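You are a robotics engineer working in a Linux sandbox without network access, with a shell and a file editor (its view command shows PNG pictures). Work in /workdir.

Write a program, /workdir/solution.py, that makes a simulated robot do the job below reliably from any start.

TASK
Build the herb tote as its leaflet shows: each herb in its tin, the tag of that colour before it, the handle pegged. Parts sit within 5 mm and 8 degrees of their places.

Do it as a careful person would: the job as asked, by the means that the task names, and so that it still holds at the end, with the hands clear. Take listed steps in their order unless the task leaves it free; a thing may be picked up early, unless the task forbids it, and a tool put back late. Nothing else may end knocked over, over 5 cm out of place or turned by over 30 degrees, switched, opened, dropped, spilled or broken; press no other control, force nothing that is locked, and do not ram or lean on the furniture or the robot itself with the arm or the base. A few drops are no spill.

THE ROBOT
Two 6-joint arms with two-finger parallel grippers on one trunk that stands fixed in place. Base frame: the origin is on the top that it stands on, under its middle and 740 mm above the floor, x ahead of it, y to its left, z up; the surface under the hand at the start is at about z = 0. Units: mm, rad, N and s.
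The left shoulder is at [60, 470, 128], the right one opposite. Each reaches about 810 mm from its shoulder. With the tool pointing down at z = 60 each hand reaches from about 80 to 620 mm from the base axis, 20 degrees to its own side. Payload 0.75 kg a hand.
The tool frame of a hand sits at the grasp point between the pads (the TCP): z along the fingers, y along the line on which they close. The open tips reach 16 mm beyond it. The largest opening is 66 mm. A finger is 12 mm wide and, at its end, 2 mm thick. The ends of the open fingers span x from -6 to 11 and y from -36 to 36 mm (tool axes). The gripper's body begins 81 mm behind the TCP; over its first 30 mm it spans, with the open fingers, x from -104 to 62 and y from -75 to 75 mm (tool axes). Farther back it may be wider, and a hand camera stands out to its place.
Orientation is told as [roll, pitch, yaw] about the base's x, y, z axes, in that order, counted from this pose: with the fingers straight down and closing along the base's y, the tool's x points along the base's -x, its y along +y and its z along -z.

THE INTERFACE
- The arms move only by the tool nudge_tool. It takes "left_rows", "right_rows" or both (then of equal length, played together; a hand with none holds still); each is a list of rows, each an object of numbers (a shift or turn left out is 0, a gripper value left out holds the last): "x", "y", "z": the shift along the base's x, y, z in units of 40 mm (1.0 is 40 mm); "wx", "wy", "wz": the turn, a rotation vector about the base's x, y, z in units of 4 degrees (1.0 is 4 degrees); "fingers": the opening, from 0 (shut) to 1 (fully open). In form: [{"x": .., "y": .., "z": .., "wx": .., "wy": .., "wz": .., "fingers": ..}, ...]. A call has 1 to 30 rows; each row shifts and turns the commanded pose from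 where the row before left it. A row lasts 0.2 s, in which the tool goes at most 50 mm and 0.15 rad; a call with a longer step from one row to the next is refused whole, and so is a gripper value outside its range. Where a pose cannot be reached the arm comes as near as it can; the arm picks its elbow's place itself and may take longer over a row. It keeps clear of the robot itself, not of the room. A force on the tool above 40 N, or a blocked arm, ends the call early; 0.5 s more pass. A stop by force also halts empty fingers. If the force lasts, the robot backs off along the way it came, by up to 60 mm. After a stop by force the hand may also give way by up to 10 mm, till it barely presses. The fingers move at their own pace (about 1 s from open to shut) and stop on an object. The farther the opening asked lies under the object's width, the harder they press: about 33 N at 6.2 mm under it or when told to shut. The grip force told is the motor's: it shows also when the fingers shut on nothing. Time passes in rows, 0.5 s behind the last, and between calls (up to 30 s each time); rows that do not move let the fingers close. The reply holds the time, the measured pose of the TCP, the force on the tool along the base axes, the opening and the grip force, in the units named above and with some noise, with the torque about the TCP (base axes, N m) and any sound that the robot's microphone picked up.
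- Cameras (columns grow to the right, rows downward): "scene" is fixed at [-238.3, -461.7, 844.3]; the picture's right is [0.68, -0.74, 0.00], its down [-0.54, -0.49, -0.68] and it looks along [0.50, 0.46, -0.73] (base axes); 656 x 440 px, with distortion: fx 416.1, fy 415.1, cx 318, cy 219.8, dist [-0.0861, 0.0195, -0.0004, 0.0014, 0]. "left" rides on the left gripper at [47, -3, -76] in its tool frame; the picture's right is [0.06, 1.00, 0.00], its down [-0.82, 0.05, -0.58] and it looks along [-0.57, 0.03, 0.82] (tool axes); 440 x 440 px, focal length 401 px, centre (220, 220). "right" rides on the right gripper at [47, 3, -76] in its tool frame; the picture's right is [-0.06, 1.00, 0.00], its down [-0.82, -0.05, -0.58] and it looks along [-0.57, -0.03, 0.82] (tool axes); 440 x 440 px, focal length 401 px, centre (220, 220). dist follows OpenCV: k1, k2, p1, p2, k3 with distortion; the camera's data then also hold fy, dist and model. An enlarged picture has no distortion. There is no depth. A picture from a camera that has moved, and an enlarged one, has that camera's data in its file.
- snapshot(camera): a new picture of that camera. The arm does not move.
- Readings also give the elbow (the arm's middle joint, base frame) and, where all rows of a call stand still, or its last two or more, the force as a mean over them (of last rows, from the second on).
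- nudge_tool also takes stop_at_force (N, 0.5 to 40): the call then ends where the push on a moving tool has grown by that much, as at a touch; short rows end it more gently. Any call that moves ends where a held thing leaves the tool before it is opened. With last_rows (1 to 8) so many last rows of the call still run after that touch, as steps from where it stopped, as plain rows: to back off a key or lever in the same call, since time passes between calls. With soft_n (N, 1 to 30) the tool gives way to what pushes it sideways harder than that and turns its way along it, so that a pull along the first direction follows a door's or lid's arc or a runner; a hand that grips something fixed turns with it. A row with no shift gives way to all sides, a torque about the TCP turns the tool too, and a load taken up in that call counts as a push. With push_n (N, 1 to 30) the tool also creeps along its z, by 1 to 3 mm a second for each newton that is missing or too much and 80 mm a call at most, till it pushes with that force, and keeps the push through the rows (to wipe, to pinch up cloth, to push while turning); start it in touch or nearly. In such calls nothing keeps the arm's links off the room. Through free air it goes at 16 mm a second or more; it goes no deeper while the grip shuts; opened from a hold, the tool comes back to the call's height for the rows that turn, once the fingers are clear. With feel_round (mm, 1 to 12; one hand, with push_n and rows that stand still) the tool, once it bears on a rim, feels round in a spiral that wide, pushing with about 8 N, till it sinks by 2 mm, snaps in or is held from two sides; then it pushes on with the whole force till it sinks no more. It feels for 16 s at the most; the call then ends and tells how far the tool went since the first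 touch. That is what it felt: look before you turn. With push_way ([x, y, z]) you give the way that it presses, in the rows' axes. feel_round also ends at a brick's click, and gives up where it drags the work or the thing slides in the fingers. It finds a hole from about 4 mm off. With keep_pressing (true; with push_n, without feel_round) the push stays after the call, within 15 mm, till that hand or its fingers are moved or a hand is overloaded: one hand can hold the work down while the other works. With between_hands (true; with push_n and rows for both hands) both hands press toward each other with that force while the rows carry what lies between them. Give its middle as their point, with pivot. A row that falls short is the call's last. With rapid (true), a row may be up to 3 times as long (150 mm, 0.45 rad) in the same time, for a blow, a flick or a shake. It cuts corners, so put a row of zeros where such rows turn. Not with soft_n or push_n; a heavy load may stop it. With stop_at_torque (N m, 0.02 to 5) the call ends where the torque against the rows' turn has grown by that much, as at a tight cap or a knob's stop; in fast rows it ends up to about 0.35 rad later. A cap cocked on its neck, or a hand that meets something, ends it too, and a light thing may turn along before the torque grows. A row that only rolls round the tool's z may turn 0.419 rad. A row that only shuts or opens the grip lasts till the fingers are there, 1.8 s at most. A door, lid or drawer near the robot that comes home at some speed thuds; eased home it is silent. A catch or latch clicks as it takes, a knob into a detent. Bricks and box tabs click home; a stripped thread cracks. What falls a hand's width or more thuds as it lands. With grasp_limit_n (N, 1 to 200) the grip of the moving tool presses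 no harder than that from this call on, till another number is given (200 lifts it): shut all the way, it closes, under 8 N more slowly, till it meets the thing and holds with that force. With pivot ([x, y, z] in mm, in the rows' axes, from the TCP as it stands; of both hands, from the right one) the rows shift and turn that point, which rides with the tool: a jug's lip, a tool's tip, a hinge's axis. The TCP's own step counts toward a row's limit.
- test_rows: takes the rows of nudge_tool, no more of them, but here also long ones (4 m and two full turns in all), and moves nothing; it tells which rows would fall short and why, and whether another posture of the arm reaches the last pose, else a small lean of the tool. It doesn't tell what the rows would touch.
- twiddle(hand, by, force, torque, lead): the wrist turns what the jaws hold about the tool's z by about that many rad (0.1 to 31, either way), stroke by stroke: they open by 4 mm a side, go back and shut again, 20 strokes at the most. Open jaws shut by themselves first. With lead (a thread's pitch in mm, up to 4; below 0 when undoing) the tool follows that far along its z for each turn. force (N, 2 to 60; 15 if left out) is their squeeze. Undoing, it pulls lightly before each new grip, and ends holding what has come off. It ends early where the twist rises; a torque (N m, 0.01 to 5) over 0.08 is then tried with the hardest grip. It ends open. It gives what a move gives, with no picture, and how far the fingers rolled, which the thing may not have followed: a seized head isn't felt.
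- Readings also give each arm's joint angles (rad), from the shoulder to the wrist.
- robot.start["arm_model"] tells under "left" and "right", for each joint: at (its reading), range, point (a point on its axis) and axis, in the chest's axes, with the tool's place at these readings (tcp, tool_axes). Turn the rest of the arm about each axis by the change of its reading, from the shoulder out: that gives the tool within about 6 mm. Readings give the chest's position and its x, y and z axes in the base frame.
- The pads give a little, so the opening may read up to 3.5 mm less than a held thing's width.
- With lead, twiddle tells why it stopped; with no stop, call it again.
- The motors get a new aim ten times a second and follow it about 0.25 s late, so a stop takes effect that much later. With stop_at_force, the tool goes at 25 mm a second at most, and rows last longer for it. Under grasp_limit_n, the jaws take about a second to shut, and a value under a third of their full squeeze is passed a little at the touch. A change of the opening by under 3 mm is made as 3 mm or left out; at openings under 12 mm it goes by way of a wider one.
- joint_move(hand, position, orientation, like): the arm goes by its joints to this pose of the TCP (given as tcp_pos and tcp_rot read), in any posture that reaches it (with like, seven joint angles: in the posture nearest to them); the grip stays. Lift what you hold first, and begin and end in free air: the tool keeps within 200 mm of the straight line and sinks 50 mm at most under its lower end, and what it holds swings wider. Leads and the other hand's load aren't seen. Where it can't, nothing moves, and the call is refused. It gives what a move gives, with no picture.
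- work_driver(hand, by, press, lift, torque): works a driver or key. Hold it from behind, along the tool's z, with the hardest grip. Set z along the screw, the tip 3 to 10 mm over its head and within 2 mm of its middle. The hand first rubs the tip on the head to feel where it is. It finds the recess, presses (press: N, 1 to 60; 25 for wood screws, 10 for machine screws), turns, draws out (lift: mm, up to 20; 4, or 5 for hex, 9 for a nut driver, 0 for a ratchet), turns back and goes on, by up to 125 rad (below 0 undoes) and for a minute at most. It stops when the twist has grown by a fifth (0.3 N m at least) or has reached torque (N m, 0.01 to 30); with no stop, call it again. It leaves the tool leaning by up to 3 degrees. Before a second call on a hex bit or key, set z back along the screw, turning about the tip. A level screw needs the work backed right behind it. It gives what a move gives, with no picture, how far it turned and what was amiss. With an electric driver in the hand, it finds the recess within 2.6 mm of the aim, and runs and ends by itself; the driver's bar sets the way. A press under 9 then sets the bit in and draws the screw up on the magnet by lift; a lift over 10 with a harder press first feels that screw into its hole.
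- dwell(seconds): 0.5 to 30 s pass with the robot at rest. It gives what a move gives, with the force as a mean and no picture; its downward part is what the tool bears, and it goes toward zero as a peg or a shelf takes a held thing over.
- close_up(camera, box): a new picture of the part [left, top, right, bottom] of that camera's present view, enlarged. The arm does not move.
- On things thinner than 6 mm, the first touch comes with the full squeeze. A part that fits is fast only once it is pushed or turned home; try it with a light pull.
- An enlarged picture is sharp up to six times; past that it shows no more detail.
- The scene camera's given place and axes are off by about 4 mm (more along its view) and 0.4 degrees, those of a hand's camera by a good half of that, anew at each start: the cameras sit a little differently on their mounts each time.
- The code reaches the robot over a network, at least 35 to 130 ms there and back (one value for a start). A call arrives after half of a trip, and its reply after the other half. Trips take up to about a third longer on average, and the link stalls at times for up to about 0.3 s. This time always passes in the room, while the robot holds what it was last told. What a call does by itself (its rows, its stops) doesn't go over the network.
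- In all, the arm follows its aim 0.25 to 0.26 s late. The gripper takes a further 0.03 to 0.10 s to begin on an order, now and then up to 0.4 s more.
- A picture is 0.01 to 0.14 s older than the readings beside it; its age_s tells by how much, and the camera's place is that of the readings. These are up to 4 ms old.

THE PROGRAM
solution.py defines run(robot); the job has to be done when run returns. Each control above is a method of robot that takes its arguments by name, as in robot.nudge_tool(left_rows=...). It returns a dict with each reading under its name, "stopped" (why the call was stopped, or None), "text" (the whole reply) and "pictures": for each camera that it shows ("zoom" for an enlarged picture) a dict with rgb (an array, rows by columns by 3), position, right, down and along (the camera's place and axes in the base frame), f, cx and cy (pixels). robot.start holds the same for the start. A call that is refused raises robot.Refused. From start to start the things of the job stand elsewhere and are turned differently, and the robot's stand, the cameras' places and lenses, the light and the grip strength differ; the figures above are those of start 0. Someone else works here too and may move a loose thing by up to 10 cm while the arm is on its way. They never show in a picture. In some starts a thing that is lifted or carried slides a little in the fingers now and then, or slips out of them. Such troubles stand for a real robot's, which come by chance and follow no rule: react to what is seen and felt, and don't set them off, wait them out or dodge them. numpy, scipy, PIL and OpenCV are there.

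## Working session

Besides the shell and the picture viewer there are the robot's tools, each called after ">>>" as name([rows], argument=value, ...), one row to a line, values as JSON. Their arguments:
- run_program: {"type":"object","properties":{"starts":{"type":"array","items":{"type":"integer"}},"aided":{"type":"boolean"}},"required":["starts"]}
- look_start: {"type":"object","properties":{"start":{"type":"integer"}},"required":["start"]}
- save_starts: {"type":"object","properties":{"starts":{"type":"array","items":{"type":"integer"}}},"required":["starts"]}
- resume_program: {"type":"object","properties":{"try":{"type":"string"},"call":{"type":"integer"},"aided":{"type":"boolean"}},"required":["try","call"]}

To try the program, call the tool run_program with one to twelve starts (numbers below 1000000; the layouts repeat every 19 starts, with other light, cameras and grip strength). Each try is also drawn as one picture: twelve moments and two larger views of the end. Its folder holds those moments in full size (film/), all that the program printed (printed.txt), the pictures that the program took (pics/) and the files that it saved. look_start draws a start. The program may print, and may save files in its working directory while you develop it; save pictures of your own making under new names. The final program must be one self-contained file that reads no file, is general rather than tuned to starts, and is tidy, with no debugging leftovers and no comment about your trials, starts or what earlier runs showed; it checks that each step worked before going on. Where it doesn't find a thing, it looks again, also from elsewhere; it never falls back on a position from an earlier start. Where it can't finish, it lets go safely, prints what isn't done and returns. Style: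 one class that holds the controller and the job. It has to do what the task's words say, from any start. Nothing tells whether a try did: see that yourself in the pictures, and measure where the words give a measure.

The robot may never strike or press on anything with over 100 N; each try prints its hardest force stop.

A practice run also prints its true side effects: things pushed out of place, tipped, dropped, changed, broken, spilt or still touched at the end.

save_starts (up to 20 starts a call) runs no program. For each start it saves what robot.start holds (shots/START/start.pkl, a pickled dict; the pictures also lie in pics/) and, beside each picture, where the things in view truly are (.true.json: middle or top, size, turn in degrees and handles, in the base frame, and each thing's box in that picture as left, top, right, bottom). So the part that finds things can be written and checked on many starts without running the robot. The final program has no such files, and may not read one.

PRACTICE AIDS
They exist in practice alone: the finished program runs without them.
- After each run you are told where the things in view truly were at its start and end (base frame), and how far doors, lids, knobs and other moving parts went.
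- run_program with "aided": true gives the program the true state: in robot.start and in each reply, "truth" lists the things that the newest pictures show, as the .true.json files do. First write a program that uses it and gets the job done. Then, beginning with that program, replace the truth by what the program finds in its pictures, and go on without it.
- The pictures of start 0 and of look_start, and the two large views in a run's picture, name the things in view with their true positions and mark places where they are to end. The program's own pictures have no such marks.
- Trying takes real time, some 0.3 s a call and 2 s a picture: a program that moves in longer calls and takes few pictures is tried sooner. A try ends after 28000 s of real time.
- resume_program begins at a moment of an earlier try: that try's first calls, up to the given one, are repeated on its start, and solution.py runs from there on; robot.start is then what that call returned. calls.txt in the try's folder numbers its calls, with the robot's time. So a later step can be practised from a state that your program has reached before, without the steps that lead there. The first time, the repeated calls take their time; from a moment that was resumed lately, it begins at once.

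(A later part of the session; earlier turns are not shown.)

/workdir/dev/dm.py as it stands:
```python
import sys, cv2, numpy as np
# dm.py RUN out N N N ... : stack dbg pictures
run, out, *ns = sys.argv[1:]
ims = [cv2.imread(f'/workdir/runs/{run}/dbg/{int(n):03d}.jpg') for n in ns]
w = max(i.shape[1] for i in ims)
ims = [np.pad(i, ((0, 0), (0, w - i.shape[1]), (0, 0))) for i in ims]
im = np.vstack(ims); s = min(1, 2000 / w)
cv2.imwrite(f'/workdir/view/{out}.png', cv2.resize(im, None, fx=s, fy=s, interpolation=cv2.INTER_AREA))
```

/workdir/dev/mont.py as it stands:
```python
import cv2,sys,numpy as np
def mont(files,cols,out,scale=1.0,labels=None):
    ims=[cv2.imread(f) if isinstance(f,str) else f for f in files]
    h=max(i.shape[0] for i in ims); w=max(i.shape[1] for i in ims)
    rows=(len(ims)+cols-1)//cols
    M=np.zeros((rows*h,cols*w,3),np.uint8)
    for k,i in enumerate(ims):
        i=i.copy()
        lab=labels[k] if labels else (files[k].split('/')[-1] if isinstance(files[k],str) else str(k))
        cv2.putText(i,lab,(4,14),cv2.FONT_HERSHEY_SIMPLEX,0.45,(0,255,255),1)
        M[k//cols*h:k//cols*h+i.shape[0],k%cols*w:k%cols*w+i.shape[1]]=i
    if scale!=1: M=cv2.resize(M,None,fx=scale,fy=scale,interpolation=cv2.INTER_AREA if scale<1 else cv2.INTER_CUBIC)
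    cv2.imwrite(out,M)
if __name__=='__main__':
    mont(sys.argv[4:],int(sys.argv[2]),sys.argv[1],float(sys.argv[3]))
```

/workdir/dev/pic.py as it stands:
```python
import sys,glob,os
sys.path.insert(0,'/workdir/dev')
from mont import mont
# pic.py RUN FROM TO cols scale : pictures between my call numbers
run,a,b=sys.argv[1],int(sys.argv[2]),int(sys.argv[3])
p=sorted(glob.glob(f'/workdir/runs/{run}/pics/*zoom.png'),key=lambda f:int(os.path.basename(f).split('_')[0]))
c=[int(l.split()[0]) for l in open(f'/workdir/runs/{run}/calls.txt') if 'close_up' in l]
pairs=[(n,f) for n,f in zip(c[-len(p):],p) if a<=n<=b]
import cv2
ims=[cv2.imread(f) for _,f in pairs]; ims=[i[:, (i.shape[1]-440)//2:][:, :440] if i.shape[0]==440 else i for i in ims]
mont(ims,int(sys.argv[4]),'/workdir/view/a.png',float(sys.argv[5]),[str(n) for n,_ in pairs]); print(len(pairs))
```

```bash
cd /workdir; for d in runs/02[5-9]_* runs/03[0-3]_*; do c=$(grep -c "leant on" $d/log.txt 2>/dev/null); [ "$c" != "0" ] && echo $d $c $(grep -m1 "leant on" $d/log.txt | cut -c1-110) max $(grep -o "up to [0-9]* N" $d/log.txt | awk '{print $3}' | sort -n | tail -1); done; grep -v "!!" runs/033_start89/log.txt | awk '$1>=930 && $1<=1500' | grep -v -E "settle|advance|peck" | cut -c1-230
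```

```text
runs/029_start21 max
runs/030_start20 max
runs/031_start20 max
runs/031_start21 max
runs/032_start61 2 996 108 !! nudge_tool None left hand out of reach, approached as far as the arm can: row 13 (row 13: the max 6
runs/033_start89 97 1425 163 !! nudge_tool None the right wrist leant on something, up to 4 N max 47
 934   91   fit#107 r [slat 2 s0.82 n76 d[-0.5 -0.1  0.2 -0.  -0.   0.2]]
 937   92   fit#108 r [slat 2 s0.82 n79 d[ 0.1 -0.   0.2  0.   0.   0. ]]
 942   92   fingers right 0.0 -> 6.9 29.3
 943   92  > hand_over slat 2 left  [400.5  66.2 225.6]
 951   92   fit#109 srll [slat 2 s0.73 n830 d[ 0.1 -1.3  0.3  0.3 -0.3  0.4]]
 952   93   fingers left 50.0 -> 50.0 0.1
 956   93   fit#110 l [slat 2 s0.77 n81 d[ 0.2  2.   0.5 -0.4  0.2 -0.1]]
 959   93   fit#111 l [slat 2 s0.81 n80 d[ 0.2  0.8  0.4  0.1  0.  -0.1]]
 965   93   fingers left 0.0 -> 33.0 29.2
 965   93   > let_go right
 967   93    fingers right 24.0 -> 23.9 0.1
 968   93  > put slat 2 left
 979   94    fit#112 slr [slat 2 s0.29 n338 d[-2.7  3.1 -1.6  0.7 -0.   0.4]] [board 1 s0.31 n240 d[ 0.1 -2.  -0.4  0.8  0.1  0.1]] [board 2 s0.37 n252 d[ 0.1 -3.2  0.3  1.8 -0.3 -0.1]] [floor s0.49 n215 d[-0.2 -0.9 -1.5  0.1  0. 
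 979   95    fit#113 slr [slat 2 s0.51 n319 d[-0.1  0.9 -0.4  0.1  0.  -0. ]] [board 1 s0.59 n236 d[-0.6 -0.6  0.   0.1 -0.  -0.1]] [board 2 s0.42 n261 d[ 0.1  0.5 -0.  -0.1 -0.   0. ]] [floor s0.52 n203 d[ 0.2 -0.2  0.1 -0.   0. 
 979   95   line_up slat 2 = 16.34
 986   96    fit#114 sr [slat 2 s0.33 n293 d[ 3.   4.3 -1.4  0.2 -0.1  1.5]] [board 1 s0.32 n223 d[ 0.2 -1.   0.   0.5 -0.   0.1]] [board 2 s0.14 n290 d[-1.4  1.6  0.  -1.  -0.2 -0.1]] [floor s0.49 n275 d[ 0.9  0.8 -0.1  0.   0.  
 986   97    fit#115 sr [slat 2 s0.44 n294 d[-0.9  0.8 -0.2 -0.   0.  -0.2]] [board 1 s0.55 n224 d[ 0.8 -0.9  0.   0.4  0.2  0. ]] [board 2 s0.45 n272 d[-0.5  0.1 -0.1 -0.1 -0.1 -0.1]] [floor s0.49 n278 d[ 0.2  0.4 -0.2 -0.   0.  
 986   97   line_up slat 2 = 15.01
 992   98    fit#116 sr [slat 2 s0.28 n320 d[ 2.4 -4.2  0.9  0.3 -0.1  2.3]] [board 1 s0.29 n225 d[ 0.5 -0.6  0.2  0.3  0.1  0.1]] [board 2 s0.22 n255 d[-1.   0.5 -0.3 -0.6 -0.3  0.1]] [floor s0.47 n203 d[ 0.5 -0.   0.  -0.  -0.  
 992   99    fit#117 sr [slat 2 s0.48 n292 d[ 0.2  1.  -0.4  0.1  0.  -0.2]] [board 1 s0.54 n218 d[ 0.1 -0.5  0.3  0.1  0.1  0. ]] [board 2 s0.23 n254 d[-0.5  1.  -0.1 -0.5 -0.1  0. ]] [floor s0.46 n199 d[ 0.2  0.3 -0.2 -0.  -0.  
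 992   99   line_up slat 2 = 10.06
 992   99   > insert slat 2 left  0.40
1006  100     fit#118 srrrr [slat 2 s0.34 n777 d[ 2.   0.1  0.2 -0.2  0.1  2.4]] [board 1 s0.44 n518 d[ 0.1 -0.3  0.3 -0.3  0.1  0.2]] [board 2 s0.22 n508 d[-1.2 -1.  -0.3  0.6 -0.3 -0. ]] [floor s0.50 n741 d[-0.  -0.7  0.2  0.   
1006  103     fit#119 srrrr [slat 2 s0.33 n773 d[ 0.   0.2  0.  -0.1 -0.   0.1]] [board 1 s0.52 n549 d[ 0.1 -0.5  0.2  0.1 -0.  -0. ]] [board 2 s0.27 n409 d[-0.4  0.3  0.1 -0.2 -0.1 -0. ]] [floor s0.51 n740 d[-0.1  0.1 -0.1 -0.   
1015  104     fit#120 srrrr [slat 2 s0.25 n760 d[-0.4  0.1 -0.3  0.2  0.   0.1]] [board 1 s0.52 n595 d[ 0.1 -0.7  0.1 -0.2 -0.1 -0. ]] [board 2 s0.24 n610 d[-1.4 -2.7  0.1  1.6 -0.4  0.1]] [floor s0.51 n813 d[-0.2  0.   0.5  0.  -
1015  107     fit#121 srrrr [slat 2 s0.29 n750 d[ 0.   0.7 -0.3  0.   0.   0. ]] [board 1 s0.59 n606 d[ 0.1 -0.5  0.4  0.1  0.   0. ]] [board 2 s0.28 n610 d[-0.3  0.   0.2 -0.  -0.   0. ]] [floor s0.52 n803 d[ 0.1  0.  -0.3 -0.  -
1017  107  TROUBLE slat 2 it was lost from sight
1017  107  plan slat 2 give 0 (14.1, ['left w34 k0 at[-64.  -3.  20.] z[0.6 0.8 0.1]', 'right w8 k0 at[64.  0. 29.] z[ 0.  0. -1.]'])
1017  107  > hand_over slat 2 right  [268.6  53.9 402.1]
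1028  108   fit#122 srrr [slat 2 s0.21 n791 d[ 2.4 -0.5 -1.   0.5 -1.5  1.2]]
1028  109   fit#123 srrr [slat 2 s0.23 n761 d[ 0.7 -0.7  0.3 -0.4 -0.1  0.2]]
1028  109  TROUBLE slat 2 it was lost from sight
1028  112  plan slat 2 give 0 (16.6, ['left w34 k0 at[-64.  -3.  20.] z[0.6 0.8 0.1]', 'right w34 k0 at[ 0.  4. 17.] z[-0. -1.  0.]'])
1028  112  > set_down slat 2 
1028  112   > hand_over slat 2 right  [279.7  45.2 288.5]
1040  113    fit#124 srrr [slat 2 s0.16 n706 d[ 0.3 -0.1 -0.  -0.3  0.1  0.3]]
1040  114    fit#125 srrr [slat 2 s0.26 n666 d[ 0.6 -0.6  0.3 -0.4 -0.4  0. ]]
1040  114  TROUBLE slat 2 it was lost from sight
1054  114  > let_go left
1056  114   fingers left 50.0 -> 49.8 0.0
1057  114  > locate slat 2
1066  115   fit#126 slrll [slat 2 s0.16 n762 d[-0.4  0.6  0.6 -0.1 -0.  -0. ]]
1088  124   find slat 2 True [281.9 155.2   5.9] up [ 0.  1. -0.]
1097  124   fit#127 slll [slat 2 s0.79 n612 d[ 0.2 -0.8 -1.4  0.1 -0.1 -0. ]]
1097  125  misfit slat 2 = 235.77 1.60
1097  127  plan slat 2 give 0 (25.6, ['left w34 k0.0 at[-70.   4.  17.] z[-0. -1.  0.]', 'right w8 k0 at[64.  0. 29.] z[ 0.  0. -1.]'])
1097  127  > stopover slat 2
1097  135  plan slat 2 give 0 (66.9, ['left w34 k0.0 at[-70.   4.  17.] z[-0. -1.  0.]'])
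1097  135  > pick slat 2 left 
1098  135   fingers left 50.0 -> 49.8 0.1
1102  135   fit#128 l [slat 2 s0.79 n106 d[-0.   0.  -0.6  0.1  0.   0. ]]
1104  135   fit#129 l [slat 2 s0.85 n65 d[-0.2 -0.1 -0.1  0.   0.  -0. ]]
1108  135   fingers left 0.0 -> 32.9 29.4
1109  135  > hand_over slat 2 right  [290.2 -37.3 269.6]
1121  135   fit#130 slrrr [slat 2 s0.53 n798 d[-2.8  0.2 -2.2  1.   1.3 -3. ]]
1122  137   fingers right 24.0 -> 23.9 0.1
1125  137   fit#131 r [slat 2 s0.66 n133 d[ 1.2 -0.2  0.3 -0.6  0.5  0. ]]
1127  137   fit#132 r [slat 2 s0.69 n56 d[ 0. -0. -0.  0.  0. -0.]]
1134  137   fingers right 0.0 -> 6.9 28.8
1134  137   > let_go left
1136  137    fingers left 50.0 -> 49.9 0.0
1137  137  > put slat 2 right
1145  137    fit#133 sl [slat 2 s0.67 n315 d[ 0.9 -0.7 -1.1 -0.2 -0.4 -0.1]] [board 1 s0.74 n220 d[-0.7  0.4  0.1 -1.5 -0.1 -0.2]] [board 2 s0.21 n146 d[-0.8 -1.2 -0.5  0.6 -0.1 -0. ]] [floor s0.67 n184 d[-1.   0.1  0.3 -0.  -0.  
1145  138    fit#134 sl [slat 2 s0.67 n314 d[ 0.1 -0.1 -0.   0.  -0.   0. ]] [board 1 s0.74 n220 d[-0.  -0.2  0.1 -0.1  0.  -0. ]] [board 2 s0.25 n146 d[-0.2 -0.2 -0.1  0.1 -0.   0. ]] [floor s0.67 n184 d[ 0.  0. -0. -0. -0.  0.]]
1145  138   line_up slat 2 = 4.08
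1145  138   > insert slat 2 right  0.40
1155  139     fit#135 sllll [slat 2 s0.55 n740 d[-0.3 -0.9  1.1 -0.2  0.4  0.2]] [board 1 s0.72 n687 d[ 0.2 -0.8 -0.5  0.  -0.2  0.3]] [board 2 s0.20 n261 d[-0.8 -2.8 -0.3  1.2 -0.2 -0. ]] [floor s0.51 n933 d[ 1.1 -2.  -0.6  0.   
1155  141     fit#136 sllll [slat 2 s0.53 n740 d[-0.2 -0.  -0.  -0.1  0.   0.1]] [board 1 s0.71 n688 d[ 0.1 -0.1 -0.1  0.   0.   0. ]] [board 2 s0.19 n260 d[ 0.1 -0.2 -0.1  0.1  0.  -0. ]] [floor s0.52 n930 d[ 0.3 -0.4  0.   0.   
1155  141    line_up slat 2 = 4.26
1210  142   < insert False
1210  142   > insert slat 2 right  0.60
1222  143     fit#137 sllll [slat 2 s0.50 n594 d[-0.1 -0.9 -7.5 -5.2  0.3 -0. ]] [board 1 s0.74 n603 d[ 0.3 -2.9  0.   1.6 -0.1  0.1]] [board 2 s0.21 n258 d[-1.3 -0.4 -0.5  0.2 -0.2 -0. ]] [floor s0.50 n935 d[ 0.1 -1.8  0.5 -0.   
1222  145     fit#138 sllll [slat 2 s0.52 n592 d[-0.  -0.5 -0.7 -0.3  0.1  0.3]] [board 1 s0.74 n603 d[-0.2 -0.2 -0.1  0.  -0.   0. ]] [board 2 s0.23 n247 d[-0.2 -0.2 -0.1  0.1 -0.   0. ]] [floor s0.50 n935 d[-0.3 -0.2  0.2  0.  -
1222  145    line_up slat 2 = 5.02
1240  145    fit#139 slr [slat 2 s0.68 n394 d[-0.6 -0.6 -5.1 -4.8 -1.2  0.1]] [board 1 s0.71 n349 d[0.4 0.  0.2 0.1 0.  0. ]] [board 2 s0.28 n97 d[-0.5  1.4  0.1 -0.6 -0.1  0. ]] [floor s0.57 n481 d[ 0.2  0.2 -0.4  0.  -0.  -0. ]]
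1277  147    fit#140 slr [slat 2 s0.61 n416 d[-0.4 -0.4 -5.2 -3.2 -0.4  0.1]] [board 1 s0.71 n355 d[-0.3  2.   0.2 -1.   0.  -0. ]] [board 2 s0.29 n100 d[-0.7  1.4  0.2 -0.6 -0.1  0. ]] [floor s0.56 n445 d[-0.2 -0.   0.1  0.   0. 
1277  148    fit#141 slr [slat 2 s0.69 n413 d[-0.3  0.1  0.3 -0.1  0.1  0.1]] [board 1 s0.70 n353 d[ 0.3 -0.  -0.2  0.  -0.   0. ]] [board 2 s0.30 n101 d[ 0.1 -0.1  0.   0.1  0.  -0. ]] [floor s0.56 n446 d[ 0.1  0.1  0.  -0.   0. 
1277  148   < insert False
1277  148   > insert slat 2 right  0.80
1287  149     fit#142 slrlll [slat 2 s0.75 n832 d[ 0.6 -0.6 -0.2 -0.4 -0.1  0.1]] [board 1 s0.73 n789 d[-0.4 -1.9  0.3  0.9 -0.   0. ]] [board 2 s0.26 n390 d[-0.9  2.4 -0.1 -1.2 -0.2 -0.1]] [floor s0.54 n1139 d[-0.6 -0.1  0.8 -0.1
1287  151     fit#143 slrlll [slat 2 s0.75 n834 d[ 0.   0.2  0.2 -0.  -0.  -0. ]] [board 1 s0.73 n789 d[ 0.   0.2  0.1  0.   0.  -0. ]] [board 2 s0.39 n394 d[-0.2 -0.5 -0.1  0.2 -0.  -0. ]] [floor s0.58 n1130 d[-0.  -0.4 -0.  -0. 
1287  151    line_up slat 2 = 4.88
1313  152    fit#144 slr [slat 2 s0.63 n378 d[-0.7 -0.2 -4.6 -3.   0.   0.1]] [board 1 s0.70 n343 d[ 0.2  0.  -0.   0.1  0.   0. ]] [board 2 s0.33 n97 d[ 0.1 -0.7  0.5  0.2 -0.   0. ]] [floor s0.57 n470 d[ 0.1  0.4  0.  -0.   0.  
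1313  153    fit#145 slr [slat 2 s0.68 n378 d[-0.   0.1 -0.3 -0.   0.   0. ]] [board 1 s0.69 n343 d[-0.1 -0.1 -0.2  0.  -0.   0. ]] [board 2 s0.37 n101 d[-0.1 -0.6  0.   0.3 -0.   0. ]] [floor s0.56 n470 d[-0.3  0.1  0.3 -0.  -0. 
1327  153    fit#146 slr [slat 2 s0.63 n365 d[ 0.  -0.3 -1.3 -3.1 -0.1 -0.2]] [board 1 s0.70 n335 d[-0.2  0.3 -0.4 -0.1  0.1 -0.1]] [board 2 s0.36 n97 d[ 0.5 -2.   0.3  0.7  0.   0. ]] [floor s0.57 n477 d[ 0.2  0.3 -0.1  0.   0.  
1327  155    fit#147 slr [slat 2 s0.69 n379 d[ 0.1 -0.2 -0.9 -0.8  0.1 -0.1]] [board 1 s0.70 n335 d[ 0.1 -0.  -0.   0.  -0.   0. ]] [board 2 s0.39 n101 d[-0.1 -1.3 -0.   0.6 -0.   0. ]] [floor s0.57 n477 d[-0.2  0.1  0.3 -0.  -0. 
1353  155    fit#148 slr [slat 2 s0.59 n359 d[-0.3 -0.6 -4.  -3.3 -0.1  0.2]] [board 1 s0.70 n347 d[-0.2  0.2  0.1  0.   0.1 -0.1]] [board 2 s0.39 n99 d[ 0.6 -2.4 -0.   0.9  0.   0. ]] [floor s0.56 n466 d[ 0.1  0.2  0.4 -0.   0.  
1353  156    fit#149 slr [slat 2 s0.68 n376 d[-0.1  0.3  0.3 -0.   0.   0. ]] [board 1 s0.70 n351 d[ 0.2 -0.1 -0.2  0.   0.   0. ]] [board 2 s0.39 n97 d[ 0.1 -0.4 -0.   0.1  0.  -0. ]] [floor s0.56 n466 d[-0.2  0.1  0.3 -0.  -0.  
1353  156   < insert False
1353  156   > insert slat 2 right  1
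1367  157     fit#150 slrlll [slat 2 s0.73 n791 d[ 0.8 -0.4 -1.1 -0.6 -0.2 -0.1]] [board 1 s0.71 n833 d[-0.2  0.1  0.6 -0.2 -0.1  0.1]] [board 2 s0.34 n213 d[ 0.9 -1.2  0.2  0.5  0.1 -0.1]] [floor s0.54 n1141 d[-0.2 -0.1  1.  -0. 
1367  160     fit#151 slrlll [slat 2 s0.72 n791 d[ 0.1 -0.1 -0.2  0.  -0.   0. ]] [board 1 s0.71 n834 d[ 0.1 -0.  -0.1 -0.  -0.   0. ]] [board 2 s0.35 n221 d[-0.1 -1.3  0.1  0.6 -0.  -0. ]] [floor s0.54 n1141 d[ 0.1  0.2  0.6 -0. 
1367  160    line_up slat 2 = 1.76
1381  160    fit#152 slr [slat 2 s0.72 n421 d[-0.6 -1.  -4.  -4.8  0.4 -0. ]] [board 1 s0.69 n301 d[ 0.5  0.5 -0.  -0.1 -0.   0.1]] [board 2 s0.39 n69 d[ 0.6 -0.4  0.3  0.1  0.3  0.1]] [floor s0.56 n404 d[ 0.4  0.2 -0.1  0.1 -0.1 
1381  161    fit#153 slr [slat 2 s0.72 n420 d[-0.  -0.2  0.2 -0.1  0.  -0. ]] [board 1 s0.69 n301 d[ 0.  -0.1 -0.   0.  -0.   0. ]] [board 2 s0.42 n70 d[ 0.   0.4  0.1 -0.2  0.   0. ]] [floor s0.56 n402 d[ 0. -0. -0.  0. -0.  0.]]
1419  162    fit#154 slr [slat 2 s0.70 n370 d[ 0.1 -0.6 -4.7 -4.2 -0.3 -0.1]] [board 1 s0.69 n299 d[ 0.3 -0.  -0.   0.1  0.  -0.1]] [board 2 s0.43 n75 d[ 0.7 -0.2  0.4 -0.1  0.2  0.1]] [floor s0.56 n415 d[-0.1  0.1 -0.   0.  -0.  
1430  163   < insert False
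1430  163   > insert slat 2 right  1.30
1443  164     fit#155 slrlll [slat 2 s0.59 n811 d[ 0.4 -2.  -4.5 -1.3 -0.1 -0. ]] [board 1 s0.70 n729 d[-1.1 -0.5 -0.9  0.1 -0.1 -0.2]] [board 2 s0.33 n290 d[-0.6 -0.7  0.3  0.1  0.   0.2]] [floor s0.56 n1047 d[-0.6 -0.1 -1.  -0. 
1443  166     fit#156 slrlll [slat 2 s0.58 n813 d[-0.1 -0.2 -0.2  0.   0.   0. ]] [board 1 s0.70 n729 d[-0.1 -0.  -0.2 -0.   0.  -0. ]] [board 2 s0.38 n289 d[ 0.1  0.1  0.  -0.1  0.   0. ]] [floor s0.55 n1036 d[-0.1  0.  -0.3 -0. 
1443  166    line_up slat 2 = 3.16
1498  167   < insert False
1498  167   > insert slat 2 right  1grep: runs/029_start21/log.txt: No such file or directory
grep: runs/029_start21/log.txt: No such file or directory
grep: runs/030_start20/log.txt: No such file or directory
grep: runs/030_start20/log.txt: No such file or directory
grep: runs/031_start20/log.txt: No such file or directory
grep: runs/031_start20/log.txt: No such file or directory
grep: runs/031_start21/log.txt: No such file or directory
grep: runs/031_start21/log.txt: No such file or directory
```

```bash
cd /workdir; python3 dev/dm.py 033_start89 a 112 118 122 157; grep -v "!!" runs/033_start89/log.txt | awk '$1>=900 && $1<=980' | grep -E "plan|fingers|advance" | cut -c1-230
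```

```text
 900   86    advance short -1.4 err [ 0.6  0.6 -1.4  0.1 -0.   0.1] F [ 1.  -0.6  2.2] w 6.9
 905   87    fingers left 19.0 -> 18.9 0.0
 927   91  plan slat 2 give 0 (13.9, ['right w8 k0.0 at[-3.  0. 26.] z[-0.5  0.  -0.9]', 'left w34 k0 at[-71.  -4.  17.] z[0.3 0.9 0. ]'])
 928   91   fingers right 24.0 -> 23.7 0.1
 941   92   advance short -0.9 err [ 0.   0.  -1.   0.   0.  -0.2] F [-3.5 -2.4  1.1] w 23.7
 942   92   fingers right 0.0 -> 6.9 29.3
 952   93   fingers left 50.0 -> 50.0 0.1
 963   93   advance short 0.4 err [-0.1 -1.2  0.2 -0.3 -0.1 -0.1] F [ 1.2 -1.   2.2] w 50.0
 965   93   fingers left 0.0 -> 33.0 29.2
 967   93    fingers right 24.0 -> 23.9 0.1
```

View /workdir/view/a.png

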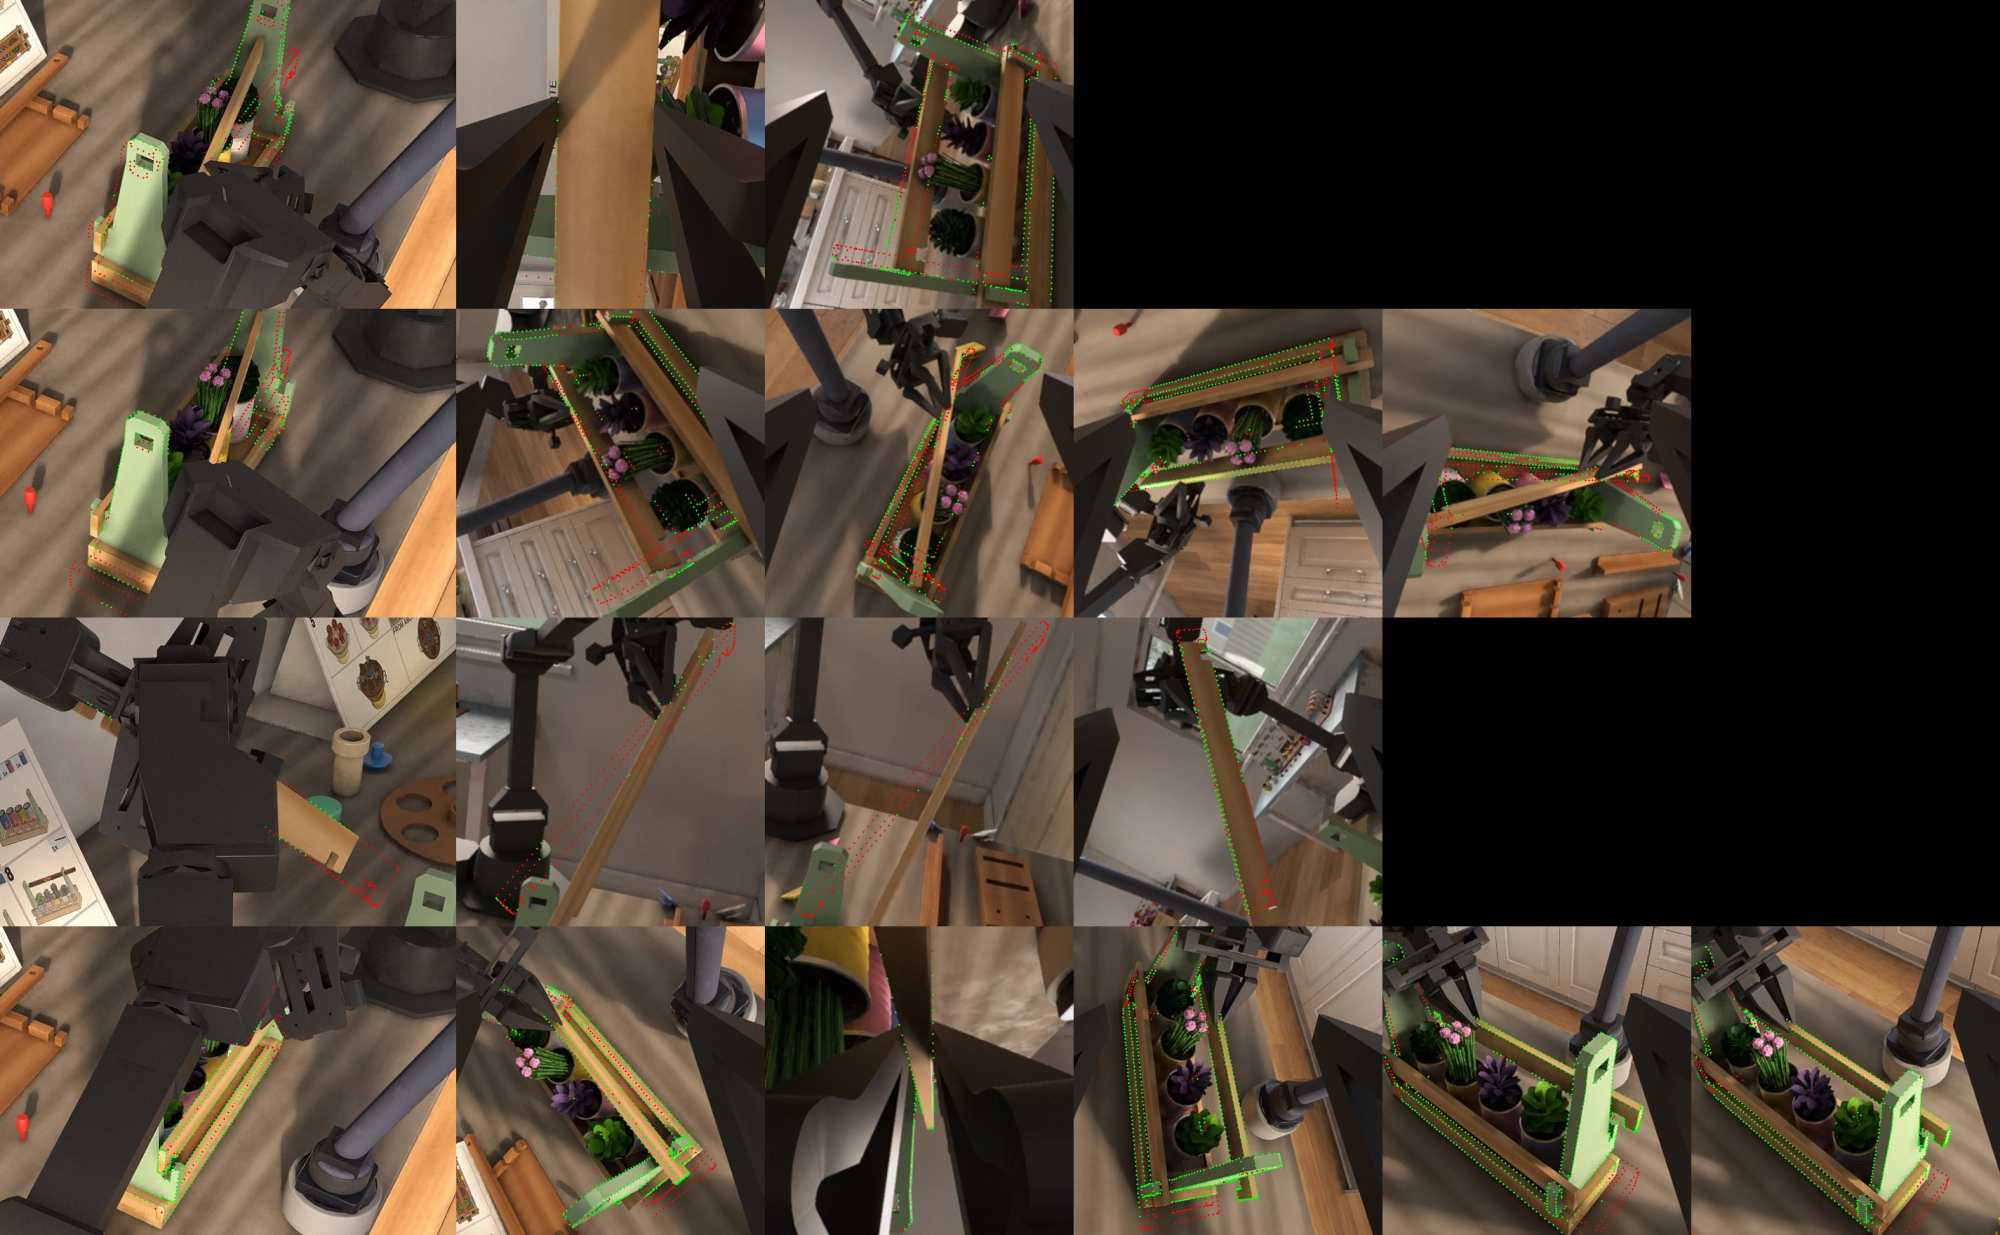

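```bash
cd /workdir; ls runs/033_start89 | head -40 | tr '\n' ' '; ls runs/033_start89/film | tr '\n' ' '; cat src/45_find.py
```

```text
calls.txt ck_basil.pkl ck_blue_tag.pkl ck_blue_tin.pkl ck_board_1.pkl ck_board_2.pkl ck_chives.pkl ck_handle.pkl ck_holder.pkl ck_parsley.pkl ck_peg_1.pkl ck_peg_2.pkl ck_pink_tag.pkl ck_pink_tin.pkl ck_sage.pkl ck_slat_1.pkl ck_slat_2.pkl ck_stock.pkl ck_white_tag.pkl ck_white_tin.pkl ck_yellow_tag.pkl ck_yellow_tin.pkl dbg dumps film film.png log.txt pics printed.txt solution.py 00_0s.png 01_99s.png 02_230s.png 03_391s.png 04_776s.png 05_1189s.png 06_1632s.png 07_2244s.png 08_3072s.png 09_3590s.png 10_4198s.png 11_4728s.png 
    # ---------------------------------------------------------------- finding parts by their colour

    @staticmethod
    def pixel_grid(view, step):
        rows, columns = (np.arange(0, size, step) for size in view.rgb.shape[:2])
        return np.stack(np.meshgrid(columns, rows), -1)

    def spots_seen(self, view, step, z):
        """Where the rays of every step-th pixel meet a level plane."""
        grid = self.pixel_grid(view, step)
        rays = self.rays(view, grid.reshape(-1, 2))
        reach = (view.pose[2, 3] - z) / np.maximum(-rays[:, 2:], 0.05)
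        return (view.pose[:3, 3] + rays * np.maximum(reach, 1)).reshape(grid.shape[:2] + (3,))

    def learn_light(self, leaflet, table):
        """Takes each camera's white from the leaflet's paper, and the light's fall-off from the table."""
        corner, up, across = self.leaflet.corners[:3]
        shares = box(np.linspace(0.1, 0.9, 25), np.linspace(0.1, 0.9, 20), (0,))
        sheet, papers = corner + shares[:, :2] @ np.array([across - corner, up - corner]), {}
        for view in leaflet:
            pixels = self.project(view, sheet).astype(int)
            pixels = pixels[((pixels > 0) & (pixels < view.size)).all(1)]
            seen = view.rgb[pixels[:, 1], pixels[:, 0]].astype(float)
            papers.setdefault(view.camera, []).extend(seen[seen.sum(1) >= np.median(seen.sum(1))])
        self.gain = {camera: np.float32(PAPER / np.median(seen, 0)) for camera, seen in papers.items()}
        spots = np.vstack([self.spots_seen(view, 12, 0).reshape(-1, 3) for view in table])
        tones = np.vstack([self.tones(view)[::12, ::12].reshape(-1, 3) for view in table])
        bare = ((np.abs(tones[:, 1:] - PALETTE["table"][1:3]) < 0.04).all(1)
                & ((spots[:, :2] > TABLE_LOW) & (spots[:, :2] < TABLE_HIGH)).all(1))
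        cells, shade = ((spots[bare, :2] - TABLE_LOW) // LIGHT_CELL).astype(int).T, tones[bare, 0]
        self.light = np.full(cells.max(1) + 1, np.median(shade))
        for blur, leeway in ((12, 0.6), (7, 0.3), (3.5, 0.2), (2.5, 0.2)):
            miss, sums = shade - self.light[tuple(cells)], np.zeros(self.light.shape + (2,))
            np.add.at(sums, tuple(cells), np.c_[miss, np.ones(len(miss))] * np.exp(-0.5 * (miss[:, None] / leeway) ** 2))
            sums = cv2.GaussianBlur(sums, (0, 0), blur)
            self.light += sums[..., 0] / (sums[..., 1] + 0.5)

    def labels(self, view):
        """For each pixel, the number of the palette's colour that it shows most likely."""
        if not hasattr(view, "labels"):
            tones = cv2.GaussianBlur(self.tones(view), (0, 0), 0.9)
            cells = np.float32((self.spots_seen(view, 8, 10)[..., :2] - TABLE_LOW) / LIGHT_CELL - 0.5)
            light = cv2.remap(self.light.T, cells, None, cv2.INTER_LINEAR, borderMode=cv2.BORDER_REPLICATE)
            tones[..., 0] -= cv2.resize(light, tones.shape[1::-1])
            view.labels, least = np.full(tones.shape[:2], len(PALETTE), np.uint8), np.full(tones.shape[:2], 15, np.float32)
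            for number, entry in enumerate(PALETTE.values()):
                a, b = unit(np.array(entry[1:3]))
                axes = np.array([[1, 0, 0], [0, a, b], [0, -b, a]]) / np.array(entry[3:])[:, None]
                away = cv2.transform(tones, np.c_[axes, -axes @ entry[:3]])
                cost = cv2.transform(away * away, np.array([[1, 1, 1, 2 * np.log(np.prod(entry[3:]) / 2e-4)]]))
                view.labels[cost < least], least = number, np.minimum(cost, least)
        return view.labels

    def shows(self, view, colours):
        return np.isin(np.arange(256), [[*PALETTE, None].index(colour) for colour in colours]).astype(np.uint8)[self.labels(view)]

    @staticmethod
    def from_above(view, picture, corner, cell, size):
        """A view's picture cast on a level grid."""
        plane = np.c_[cell * X, cell * Y, corner - view.pose[:3, 3]]
        lens = np.c_[view.focal * X, view.focal * Y, np.r_[view.centre, 1]] @ view.pose[:3, :3].T @ plane
        return cv2.warpPerspective(picture, lens, size, flags=cv2.INTER_LINEAR | cv2.WARP_INVERSE_MAP)

    def votes(self, views, worlds, colours, z, low, high):
        """For a grid on a level plane: the share of the pictures in which each spot shows one of these colours."""
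        size = tuple(((high - low) / CELL).astype(int) + 1)
        shown, seen = np.zeros((2,) + size[::-1], np.float32)
        backdrop = gather([("room", np.eye(4), solid) for solid in (self.leaflet, self.wall)])
        for view, world in zip(views, worlds):
            spots = self.spots_seen(view, 8, z)
            clear = ((spots[..., :2] > low - 20) & (spots[..., :2] < high + 20)).all(-1) & (spots[..., 2] < z + 1)
            if clear.any():
                clear[clear] = ~(hidden(world, view.pose[:3, 3], spots[clear], -1.5)
                                 | hidden(backdrop, view.pose[:3, 3], self.spots_seen(view, 8, 0)[clear], -4))
                weight = cv2.resize(clear.astype(np.float32), view.rgb.shape[1::-1])
                for total, picture in ((shown, weight * self.shows(view, colours)), (seen, weight)):
                    total += self.from_above(view, picture, np.r_[low, z], CELL, size)
        return shown / (seen + 0.5)

    def sightings(self, model, rest, views, worlds, area):
        """The poses, in one rest and with the middle in an area, at which a part's outline best covers its colour."""
        turn, lift, level = spin(rest[0]), rest[1], rest[2]
        corners = (model.corners - model.middle) @ turn.T
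        radius = np.linalg.norm(corners[:, :2], axis=1).max()
        low, high = np.maximum(area[0] - radius - 16, TABLE_LOW - 40), np.minimum(area[1] + radius + 16, TABLE_HIGH + 40)
        votes = self.votes(views, worlds, model.colours, level, low, high)
        votes = cv2.morphologyEx(votes, cv2.MORPH_CLOSE, np.ones((int(np.ptp(corners, axis=0)[:2].min() / 24) * 2 + 1,) * 2))
        half, round_one = int((radius + 16) / CELL), len(model.outline) and abs(turn[2, 2]) > 0.9
        best, yaws = np.full(votes.shape, -1.0), np.zeros(votes.shape)
        for yaw in np.linspace(0, np.pi, 1 if round_one else int(radius / 2.5), endpoint=False):
            outline = cv2.convexHull(np.int32(16 * ((corners @ about(Z, yaw).T)[:, :2] / CELL + half)))
            inside = cv2.fillConvexPoly(np.zeros((2 * half + 1,) * 2, np.uint8), outline, 1, shift=4)
            away = CELL * cv2.distanceTransform(1 - inside, cv2.DIST_L2, 3)
            around = (away > 4) & (away < 14)
            score = cv2.filter2D(votes, -1, inside / inside.sum() - 0.8 * around / around.sum(), borderType=0)
            yaws[score > best], best = yaw, np.maximum(score, best)
        spots, found = low + CELL * np.stack(np.indices(votes.shape)[::-1], -1), []
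        best[((spots < area[0]) | (spots > area[1])).any(-1)] = -1
        while len(found) < (4 if radius > 80 else 12) and best.max() > max(0.08, 0.25 * found[0][0] if found else 0):
            cell = np.array(np.unravel_index(best.argmax(), best.shape)[::-1])
            facing = about(Z, yaws[cell[1], cell[0]]) @ turn
            frame = pose(np.r_[low + CELL * cell, lift - corners[:, 2].min()], facing) @ pose(-model.middle)
            cover, claimed = best.max(), cv2.convexHull(np.int32((apply(frame, model.corners)[:, :2] - low) / CELL))
            if self.overlap(model, frame, worlds[0]) < 0.45:
                found.append((cover, frame))
                cv2.polylines(cv2.fillConvexPoly(best, claimed, -1.0), [claimed], True, -1.0, 5)
            cv2.circle(best, cell.tolist(), 3, -1.0, -1)
        return found

    @staticmethod
    def overlap(model, frame, world):
        """The share of a part that would lie inside other things."""
        return (gaps(world, apply(frame, model.core)[:, None], 0) < -0.5).mean()

    def body(self, name, frame, shift, turn):
        """A part to be fitted, with the likely errors of its pose along and about the base's axes."""
        model = SHAPES[kind_of(name)]
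        return Record(name=name, model=model, pose=frame, pivot=apply(frame, model.middle),
                      doubt=np.diag(np.r_[np.broadcast_to(shift, 3), np.broadcast_to(turn, 3)]))

    def outline_reach(self, model, middle, views, worlds):
        """How far a small part's colour reaches from its middle in each picture, in sixteen directions.

        Pictures in which it runs on into the background are left out if they can be spared.
        """
        ways, rows = ring(1, 0, 16)[:, :2], []
        for view, world in zip(views, worlds):
            scale, centre = view.focal / max(apply(inverse(view.pose), middle)[2], 1), self.project(view, middle)
            if not ((centre > 0) & (centre < view.size)).all() or hidden(world, view.pose[:3, 3], middle[None]):
                continue
            blobs = cv2.connectedComponents(cv2.morphologyEx(self.shows(view, model.colours), cv2.MORPH_OPEN,
                                                             np.ones((3, 3))))[1]
            spots = np.argwhere(blobs)[:, ::-1]
            away, blobs = np.linalg.norm(spots - centre, axis=1) / scale, blobs[spots[:, 1], spots[:, 0]]
            spots = spots[np.isin(blobs, blobs[away < 15]) & (away < 42)]
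            if len(spots) > 150 * scale ** 2:
                rows.append((view, centre, scale, ((spots - centre) @ ways.T).max(0) / scale))
        sound = [row for row in rows if row[3].max() < 40]
        return ways, sound if len(sound) > 2 else rows

    def tumbled(self, model, middle, views, worlds):
        """The poses that best give a small part, which may lie any way, the outlines seen."""
        ways, rows = self.outline_reach(model, middle, views, worlds)
        if len(rows) < 2:
            return []
        corners = model.corners[ConvexHull(model.corners).vertices] - model.middle
        slopes = np.vstack([ways @ view.pose[:3, :2].T for view, *_ in rows])
        turns, shift = Rotation.random(2500, random_state=1).as_matrix(), np.zeros((2500, 3))
        for shake in (0.1, 0.05, 0):
            points = (middle + shift)[:, None] + corners @ turns.transpose(0, 2, 1)
            miss = np.hstack([reach - ((self.project(view, points) - centre) @ ways.T).max(1) / scale
                              for view, centre, scale, reach in rows])
            for _ in range(3):
                weight = 1 / (1 + (np.minimum(miss, 0) / 3) ** 2)
                step = np.linalg.solve(np.einsum("nk,ka,kb->nab", weight, slopes, slopes, optimize=True) + 0.1 * np.eye(3),
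                                       ((weight * miss) @ slopes)[..., None])[..., 0]
                shift, miss = shift + step, miss - step @ slopes.T
            sunk = np.maximum(-3 - middle[2] - shift[:, 2] - (turns[:, 2] @ corners.T).min(1), 0)
            order = np.argsort((np.log1p(miss ** 2) * np.where(miss > 0, 2, 1)).mean(1) + 0.08 * sunk)[:300]
            alike = np.einsum("aij,bij->ab", turns[order], turns[order]) > 2.8
            order = order[~np.tril(alike, -1).any(1)][:12]
            leaders = pose(middle + shift[order], turns[order]) @ pose(-model.middle)
            turns = spin(shake * self.random.normal(size=(40 * len(order), 3))) @ np.repeat(turns[order], 40, 0)
            shift = np.repeat(shift[order], 40, 0)
        return leaders[:6]

    def lettering(self, frame, views, worlds):
        """How much darker a tag's face is where its name should be than just below that."""
        band, shades = box(np.linspace(-11, 11, 23), (-TAG_THICKNESS,), (2, 3, 4, 5)), [0]
        for view, world in zip(views, worlds):
            eye, spots = view.pose[:3, 3], apply(frame, np.vstack([band, band * [1, 1, -1]]))
            pixels = self.project(view, spots).round().astype(int)
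            if (unit(spots[0] - eye) @ frame[:3, 1] > 0.3 and ((pixels > 0) & (pixels < view.size)).all()
                    and not hidden(world, eye, spots).any()):
                upper, lower = self.tones(view)[pixels[:, 1], pixels[:, 0], 0].reshape(2, -1).mean(1)
                shades.append(lower - upper)
        return np.mean(shades)

    def capping(self, name, frame, views, worlds):
        """How far pictures bear out which end of a tin is the closed one, which alone shows the tin's colour."""
        signs = [0.0]
        for (view, world), (z, side) in itertools.product(zip(views, worlds), ((0, -1), (80, 1))):
            eye, spots = view.pose[:3, 3], apply(frame, ring(15, z))
            pixels = self.project(view, spots).round().astype(int)
            if (side * unit(eye - spots[0]) @ frame[:3, 2] > 0.3 and ((pixels > 0) & (pixels < view.size)).all()
                    and not hidden(world, eye, spots).any()):
                signs.append(side * (0.5 - self.shows(view, SHAPES[name].colours)[pixels[:, 1], pixels[:, 0]].mean()))
        return np.mean(signs)

    def rated(self, body, views, worlds):
        """Gives a fitted body its merit: by its colour's cover, by its edges, and by how little it lies inside others."""
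        marks = (self.lettering(body.pose, views, worlds) if body.name in TAGS
                 else 0.5 * self.capping(body.name, body.pose, views, worlds) if body.name in TINS else 0)
        body.merit = body.cover * (body.support - 0.3 + 0.5 * marks) * body.seen / (body.seen + 30)
        body.merit -= (max(0, self.overlap(body.model, body.pose, worlds[0]) - 0.12)
                       + 0.02 * max(0, -5 - apply(body.pose, body.model.corners)[:, 2].min()))
        return body

    def search(self, name, views, area=(TABLE_LOW, TABLE_HIGH)):
        """The best fit of a part that rests somewhere in an area, or None."""
        def fitted(frame, cover):
            breadth = np.ptp(apply(frame, model.corners)[:, :2], axis=0).max()
            body = self.body(name, frame, *((1.5, 0.08) if name in TAGS else ((4, 4, 2.5), (0.006, 0.006, 8 / breadth))))
            for axis in frame[:3, :3].T[(model.size > 100) & (np.abs(frame[2, :3]) < 0.5)][:1]:
                body.doubt[:3, :3] += 9 * np.outer(axis, axis)
            self.fit([body], views, [worlds])
            body.cover = cover
            return self.rated(body, views, worlds)

        model, bodies = SHAPES[kind_of(name)], []
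        worlds = [self.blockers(view, [name] + self.built * (name == "floor")) for view in views]
        for rest in model.rests:
            for cover, seen_at in self.sightings(model, rest, views, worlds, area):
                if name in TAGS:
                    bodies += [fitted(frame, cover)
                               for frame in self.tumbled(model, apply(seen_at, model.middle), views, worlds)]
                else:
                    bodies.append(fitted(seen_at, cover))
                    if 0.3 < bodies[-1].support < 0.55:
                        bodies.append(fitted(bodies[-1].pose, cover))
                if any(body.merit > 0.15 and body.support > 0.6 for body in bodies):
                    break
            if any(body.merit > 0.11 and body.support > 0.6 for body in bodies):
                break
        return max((body for body in bodies if body.merit > 0.02), key=lambda body: body.merit, default=None)

    def strangers(self, views):
        """Boxes round the things that are no part of the kit. What has little table round it lies beyond the edge."""
        worlds, known = [self.blockers(view) for view in views], self.obstacles("left", other_arm=False)
        known.planes[known.high[:, 2] <= 0, :, 3] = 1e6
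        votes = self.votes(views, worlds, [*PALETTE, None][2:], 12, TABLE_LOW, TABLE_HIGH)
        bare, solid = self.votes(views, worlds, ["table"], 12, TABLE_LOW, TABLE_HIGH), votes > 0.6
        spots = TABLE_LOW + CELL * np.argwhere(solid)[:, ::-1]
        solid[solid] = gaps(known, np.c_[spots, np.full(len(spots), 12)][:, None], 0, 30) > 25
        count, blobs = cv2.connectedComponents(cv2.morphologyEx(np.uint8(solid), cv2.MORPH_OPEN, np.ones((8, 8))))
        boxes = []
        for number in range(1, count):
            away = CELL * cv2.distanceTransform(np.uint8(blobs != number), cv2.DIST_L2, 3)
            if number not in blobs[-1] and bare[(away > 20) & (away < 60)].mean() > 0.35:
                middle, size, angle = cv2.minAreaRect(np.float32(np.argwhere(blobs == number)[:, ::-1]))
                corners = TABLE_LOW + CELL * cv2.boxPoints((middle, np.add(size, 4), angle))
                boxes.append(convex(np.vstack([np.c_[corners, np.full(4, z)] for z in (0, CLUTTER_HEIGHT)])))
        return boxes
```

```bash
cd /workdir; python3 dev/pic.py 033_start89 905 980 6 0.7; grep -v "!!" runs/033_start89/log.txt | awk '$1>=905 && $1<=927' | cut -c1-330; cat runs/033_start89/printed.txt | tail -30 | cut -c1-250
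```

```text
22
 905   87    fingers left 19.0 -> 18.9 0.0
 906   87  > is_home slat 1
 916   88   fit#105 slrrrr [slat 1 s0.67 n864 d[-0.6  0.2  0.2 -0.1 -0.5 -0. ]] [board 1 s0.64 n188 d[-0.4 -3.7 -0.9  1.8 -0.  -0. ]] [board 2 s0.62 n551 d[-0.4 -3.  -0.2  1.5  0.  -0.3]] [floor s0.69 n1012 d[-0.3 -0.1 -0.7 -0.1  0.1 -0. ]]
 916   89   misfit slat 1 = 0.91 0.01
 916   89  < is_home True
 916   89  CHECKPOINT slat 1 916
 916   89  > locate slat 2
 927   89   fit#106 srlll [slat 2 s0.74 n800 d[-1.6  0.5  0.4 -0.1 -0.6  0.5]]
 927   90  misfit slat 2 = 298.59 0.03
 927   91  plan slat 2 give 0 (13.9, ['right w8 k0.0 at[-3.  0. 26.] z[-0.5  0.  -0.9]', 'left w34 k0 at[-71.  -4.  17.] z[0.3 0.9 0. ]'])
 927   91  > pick slat 2 right 
1017 slat 2 it was lost from sight
1028 slat 2 it was lost from sight
1040 slat 2 it was lost from sight
1570 slat 2 it would not go in
left: [] 2569
```

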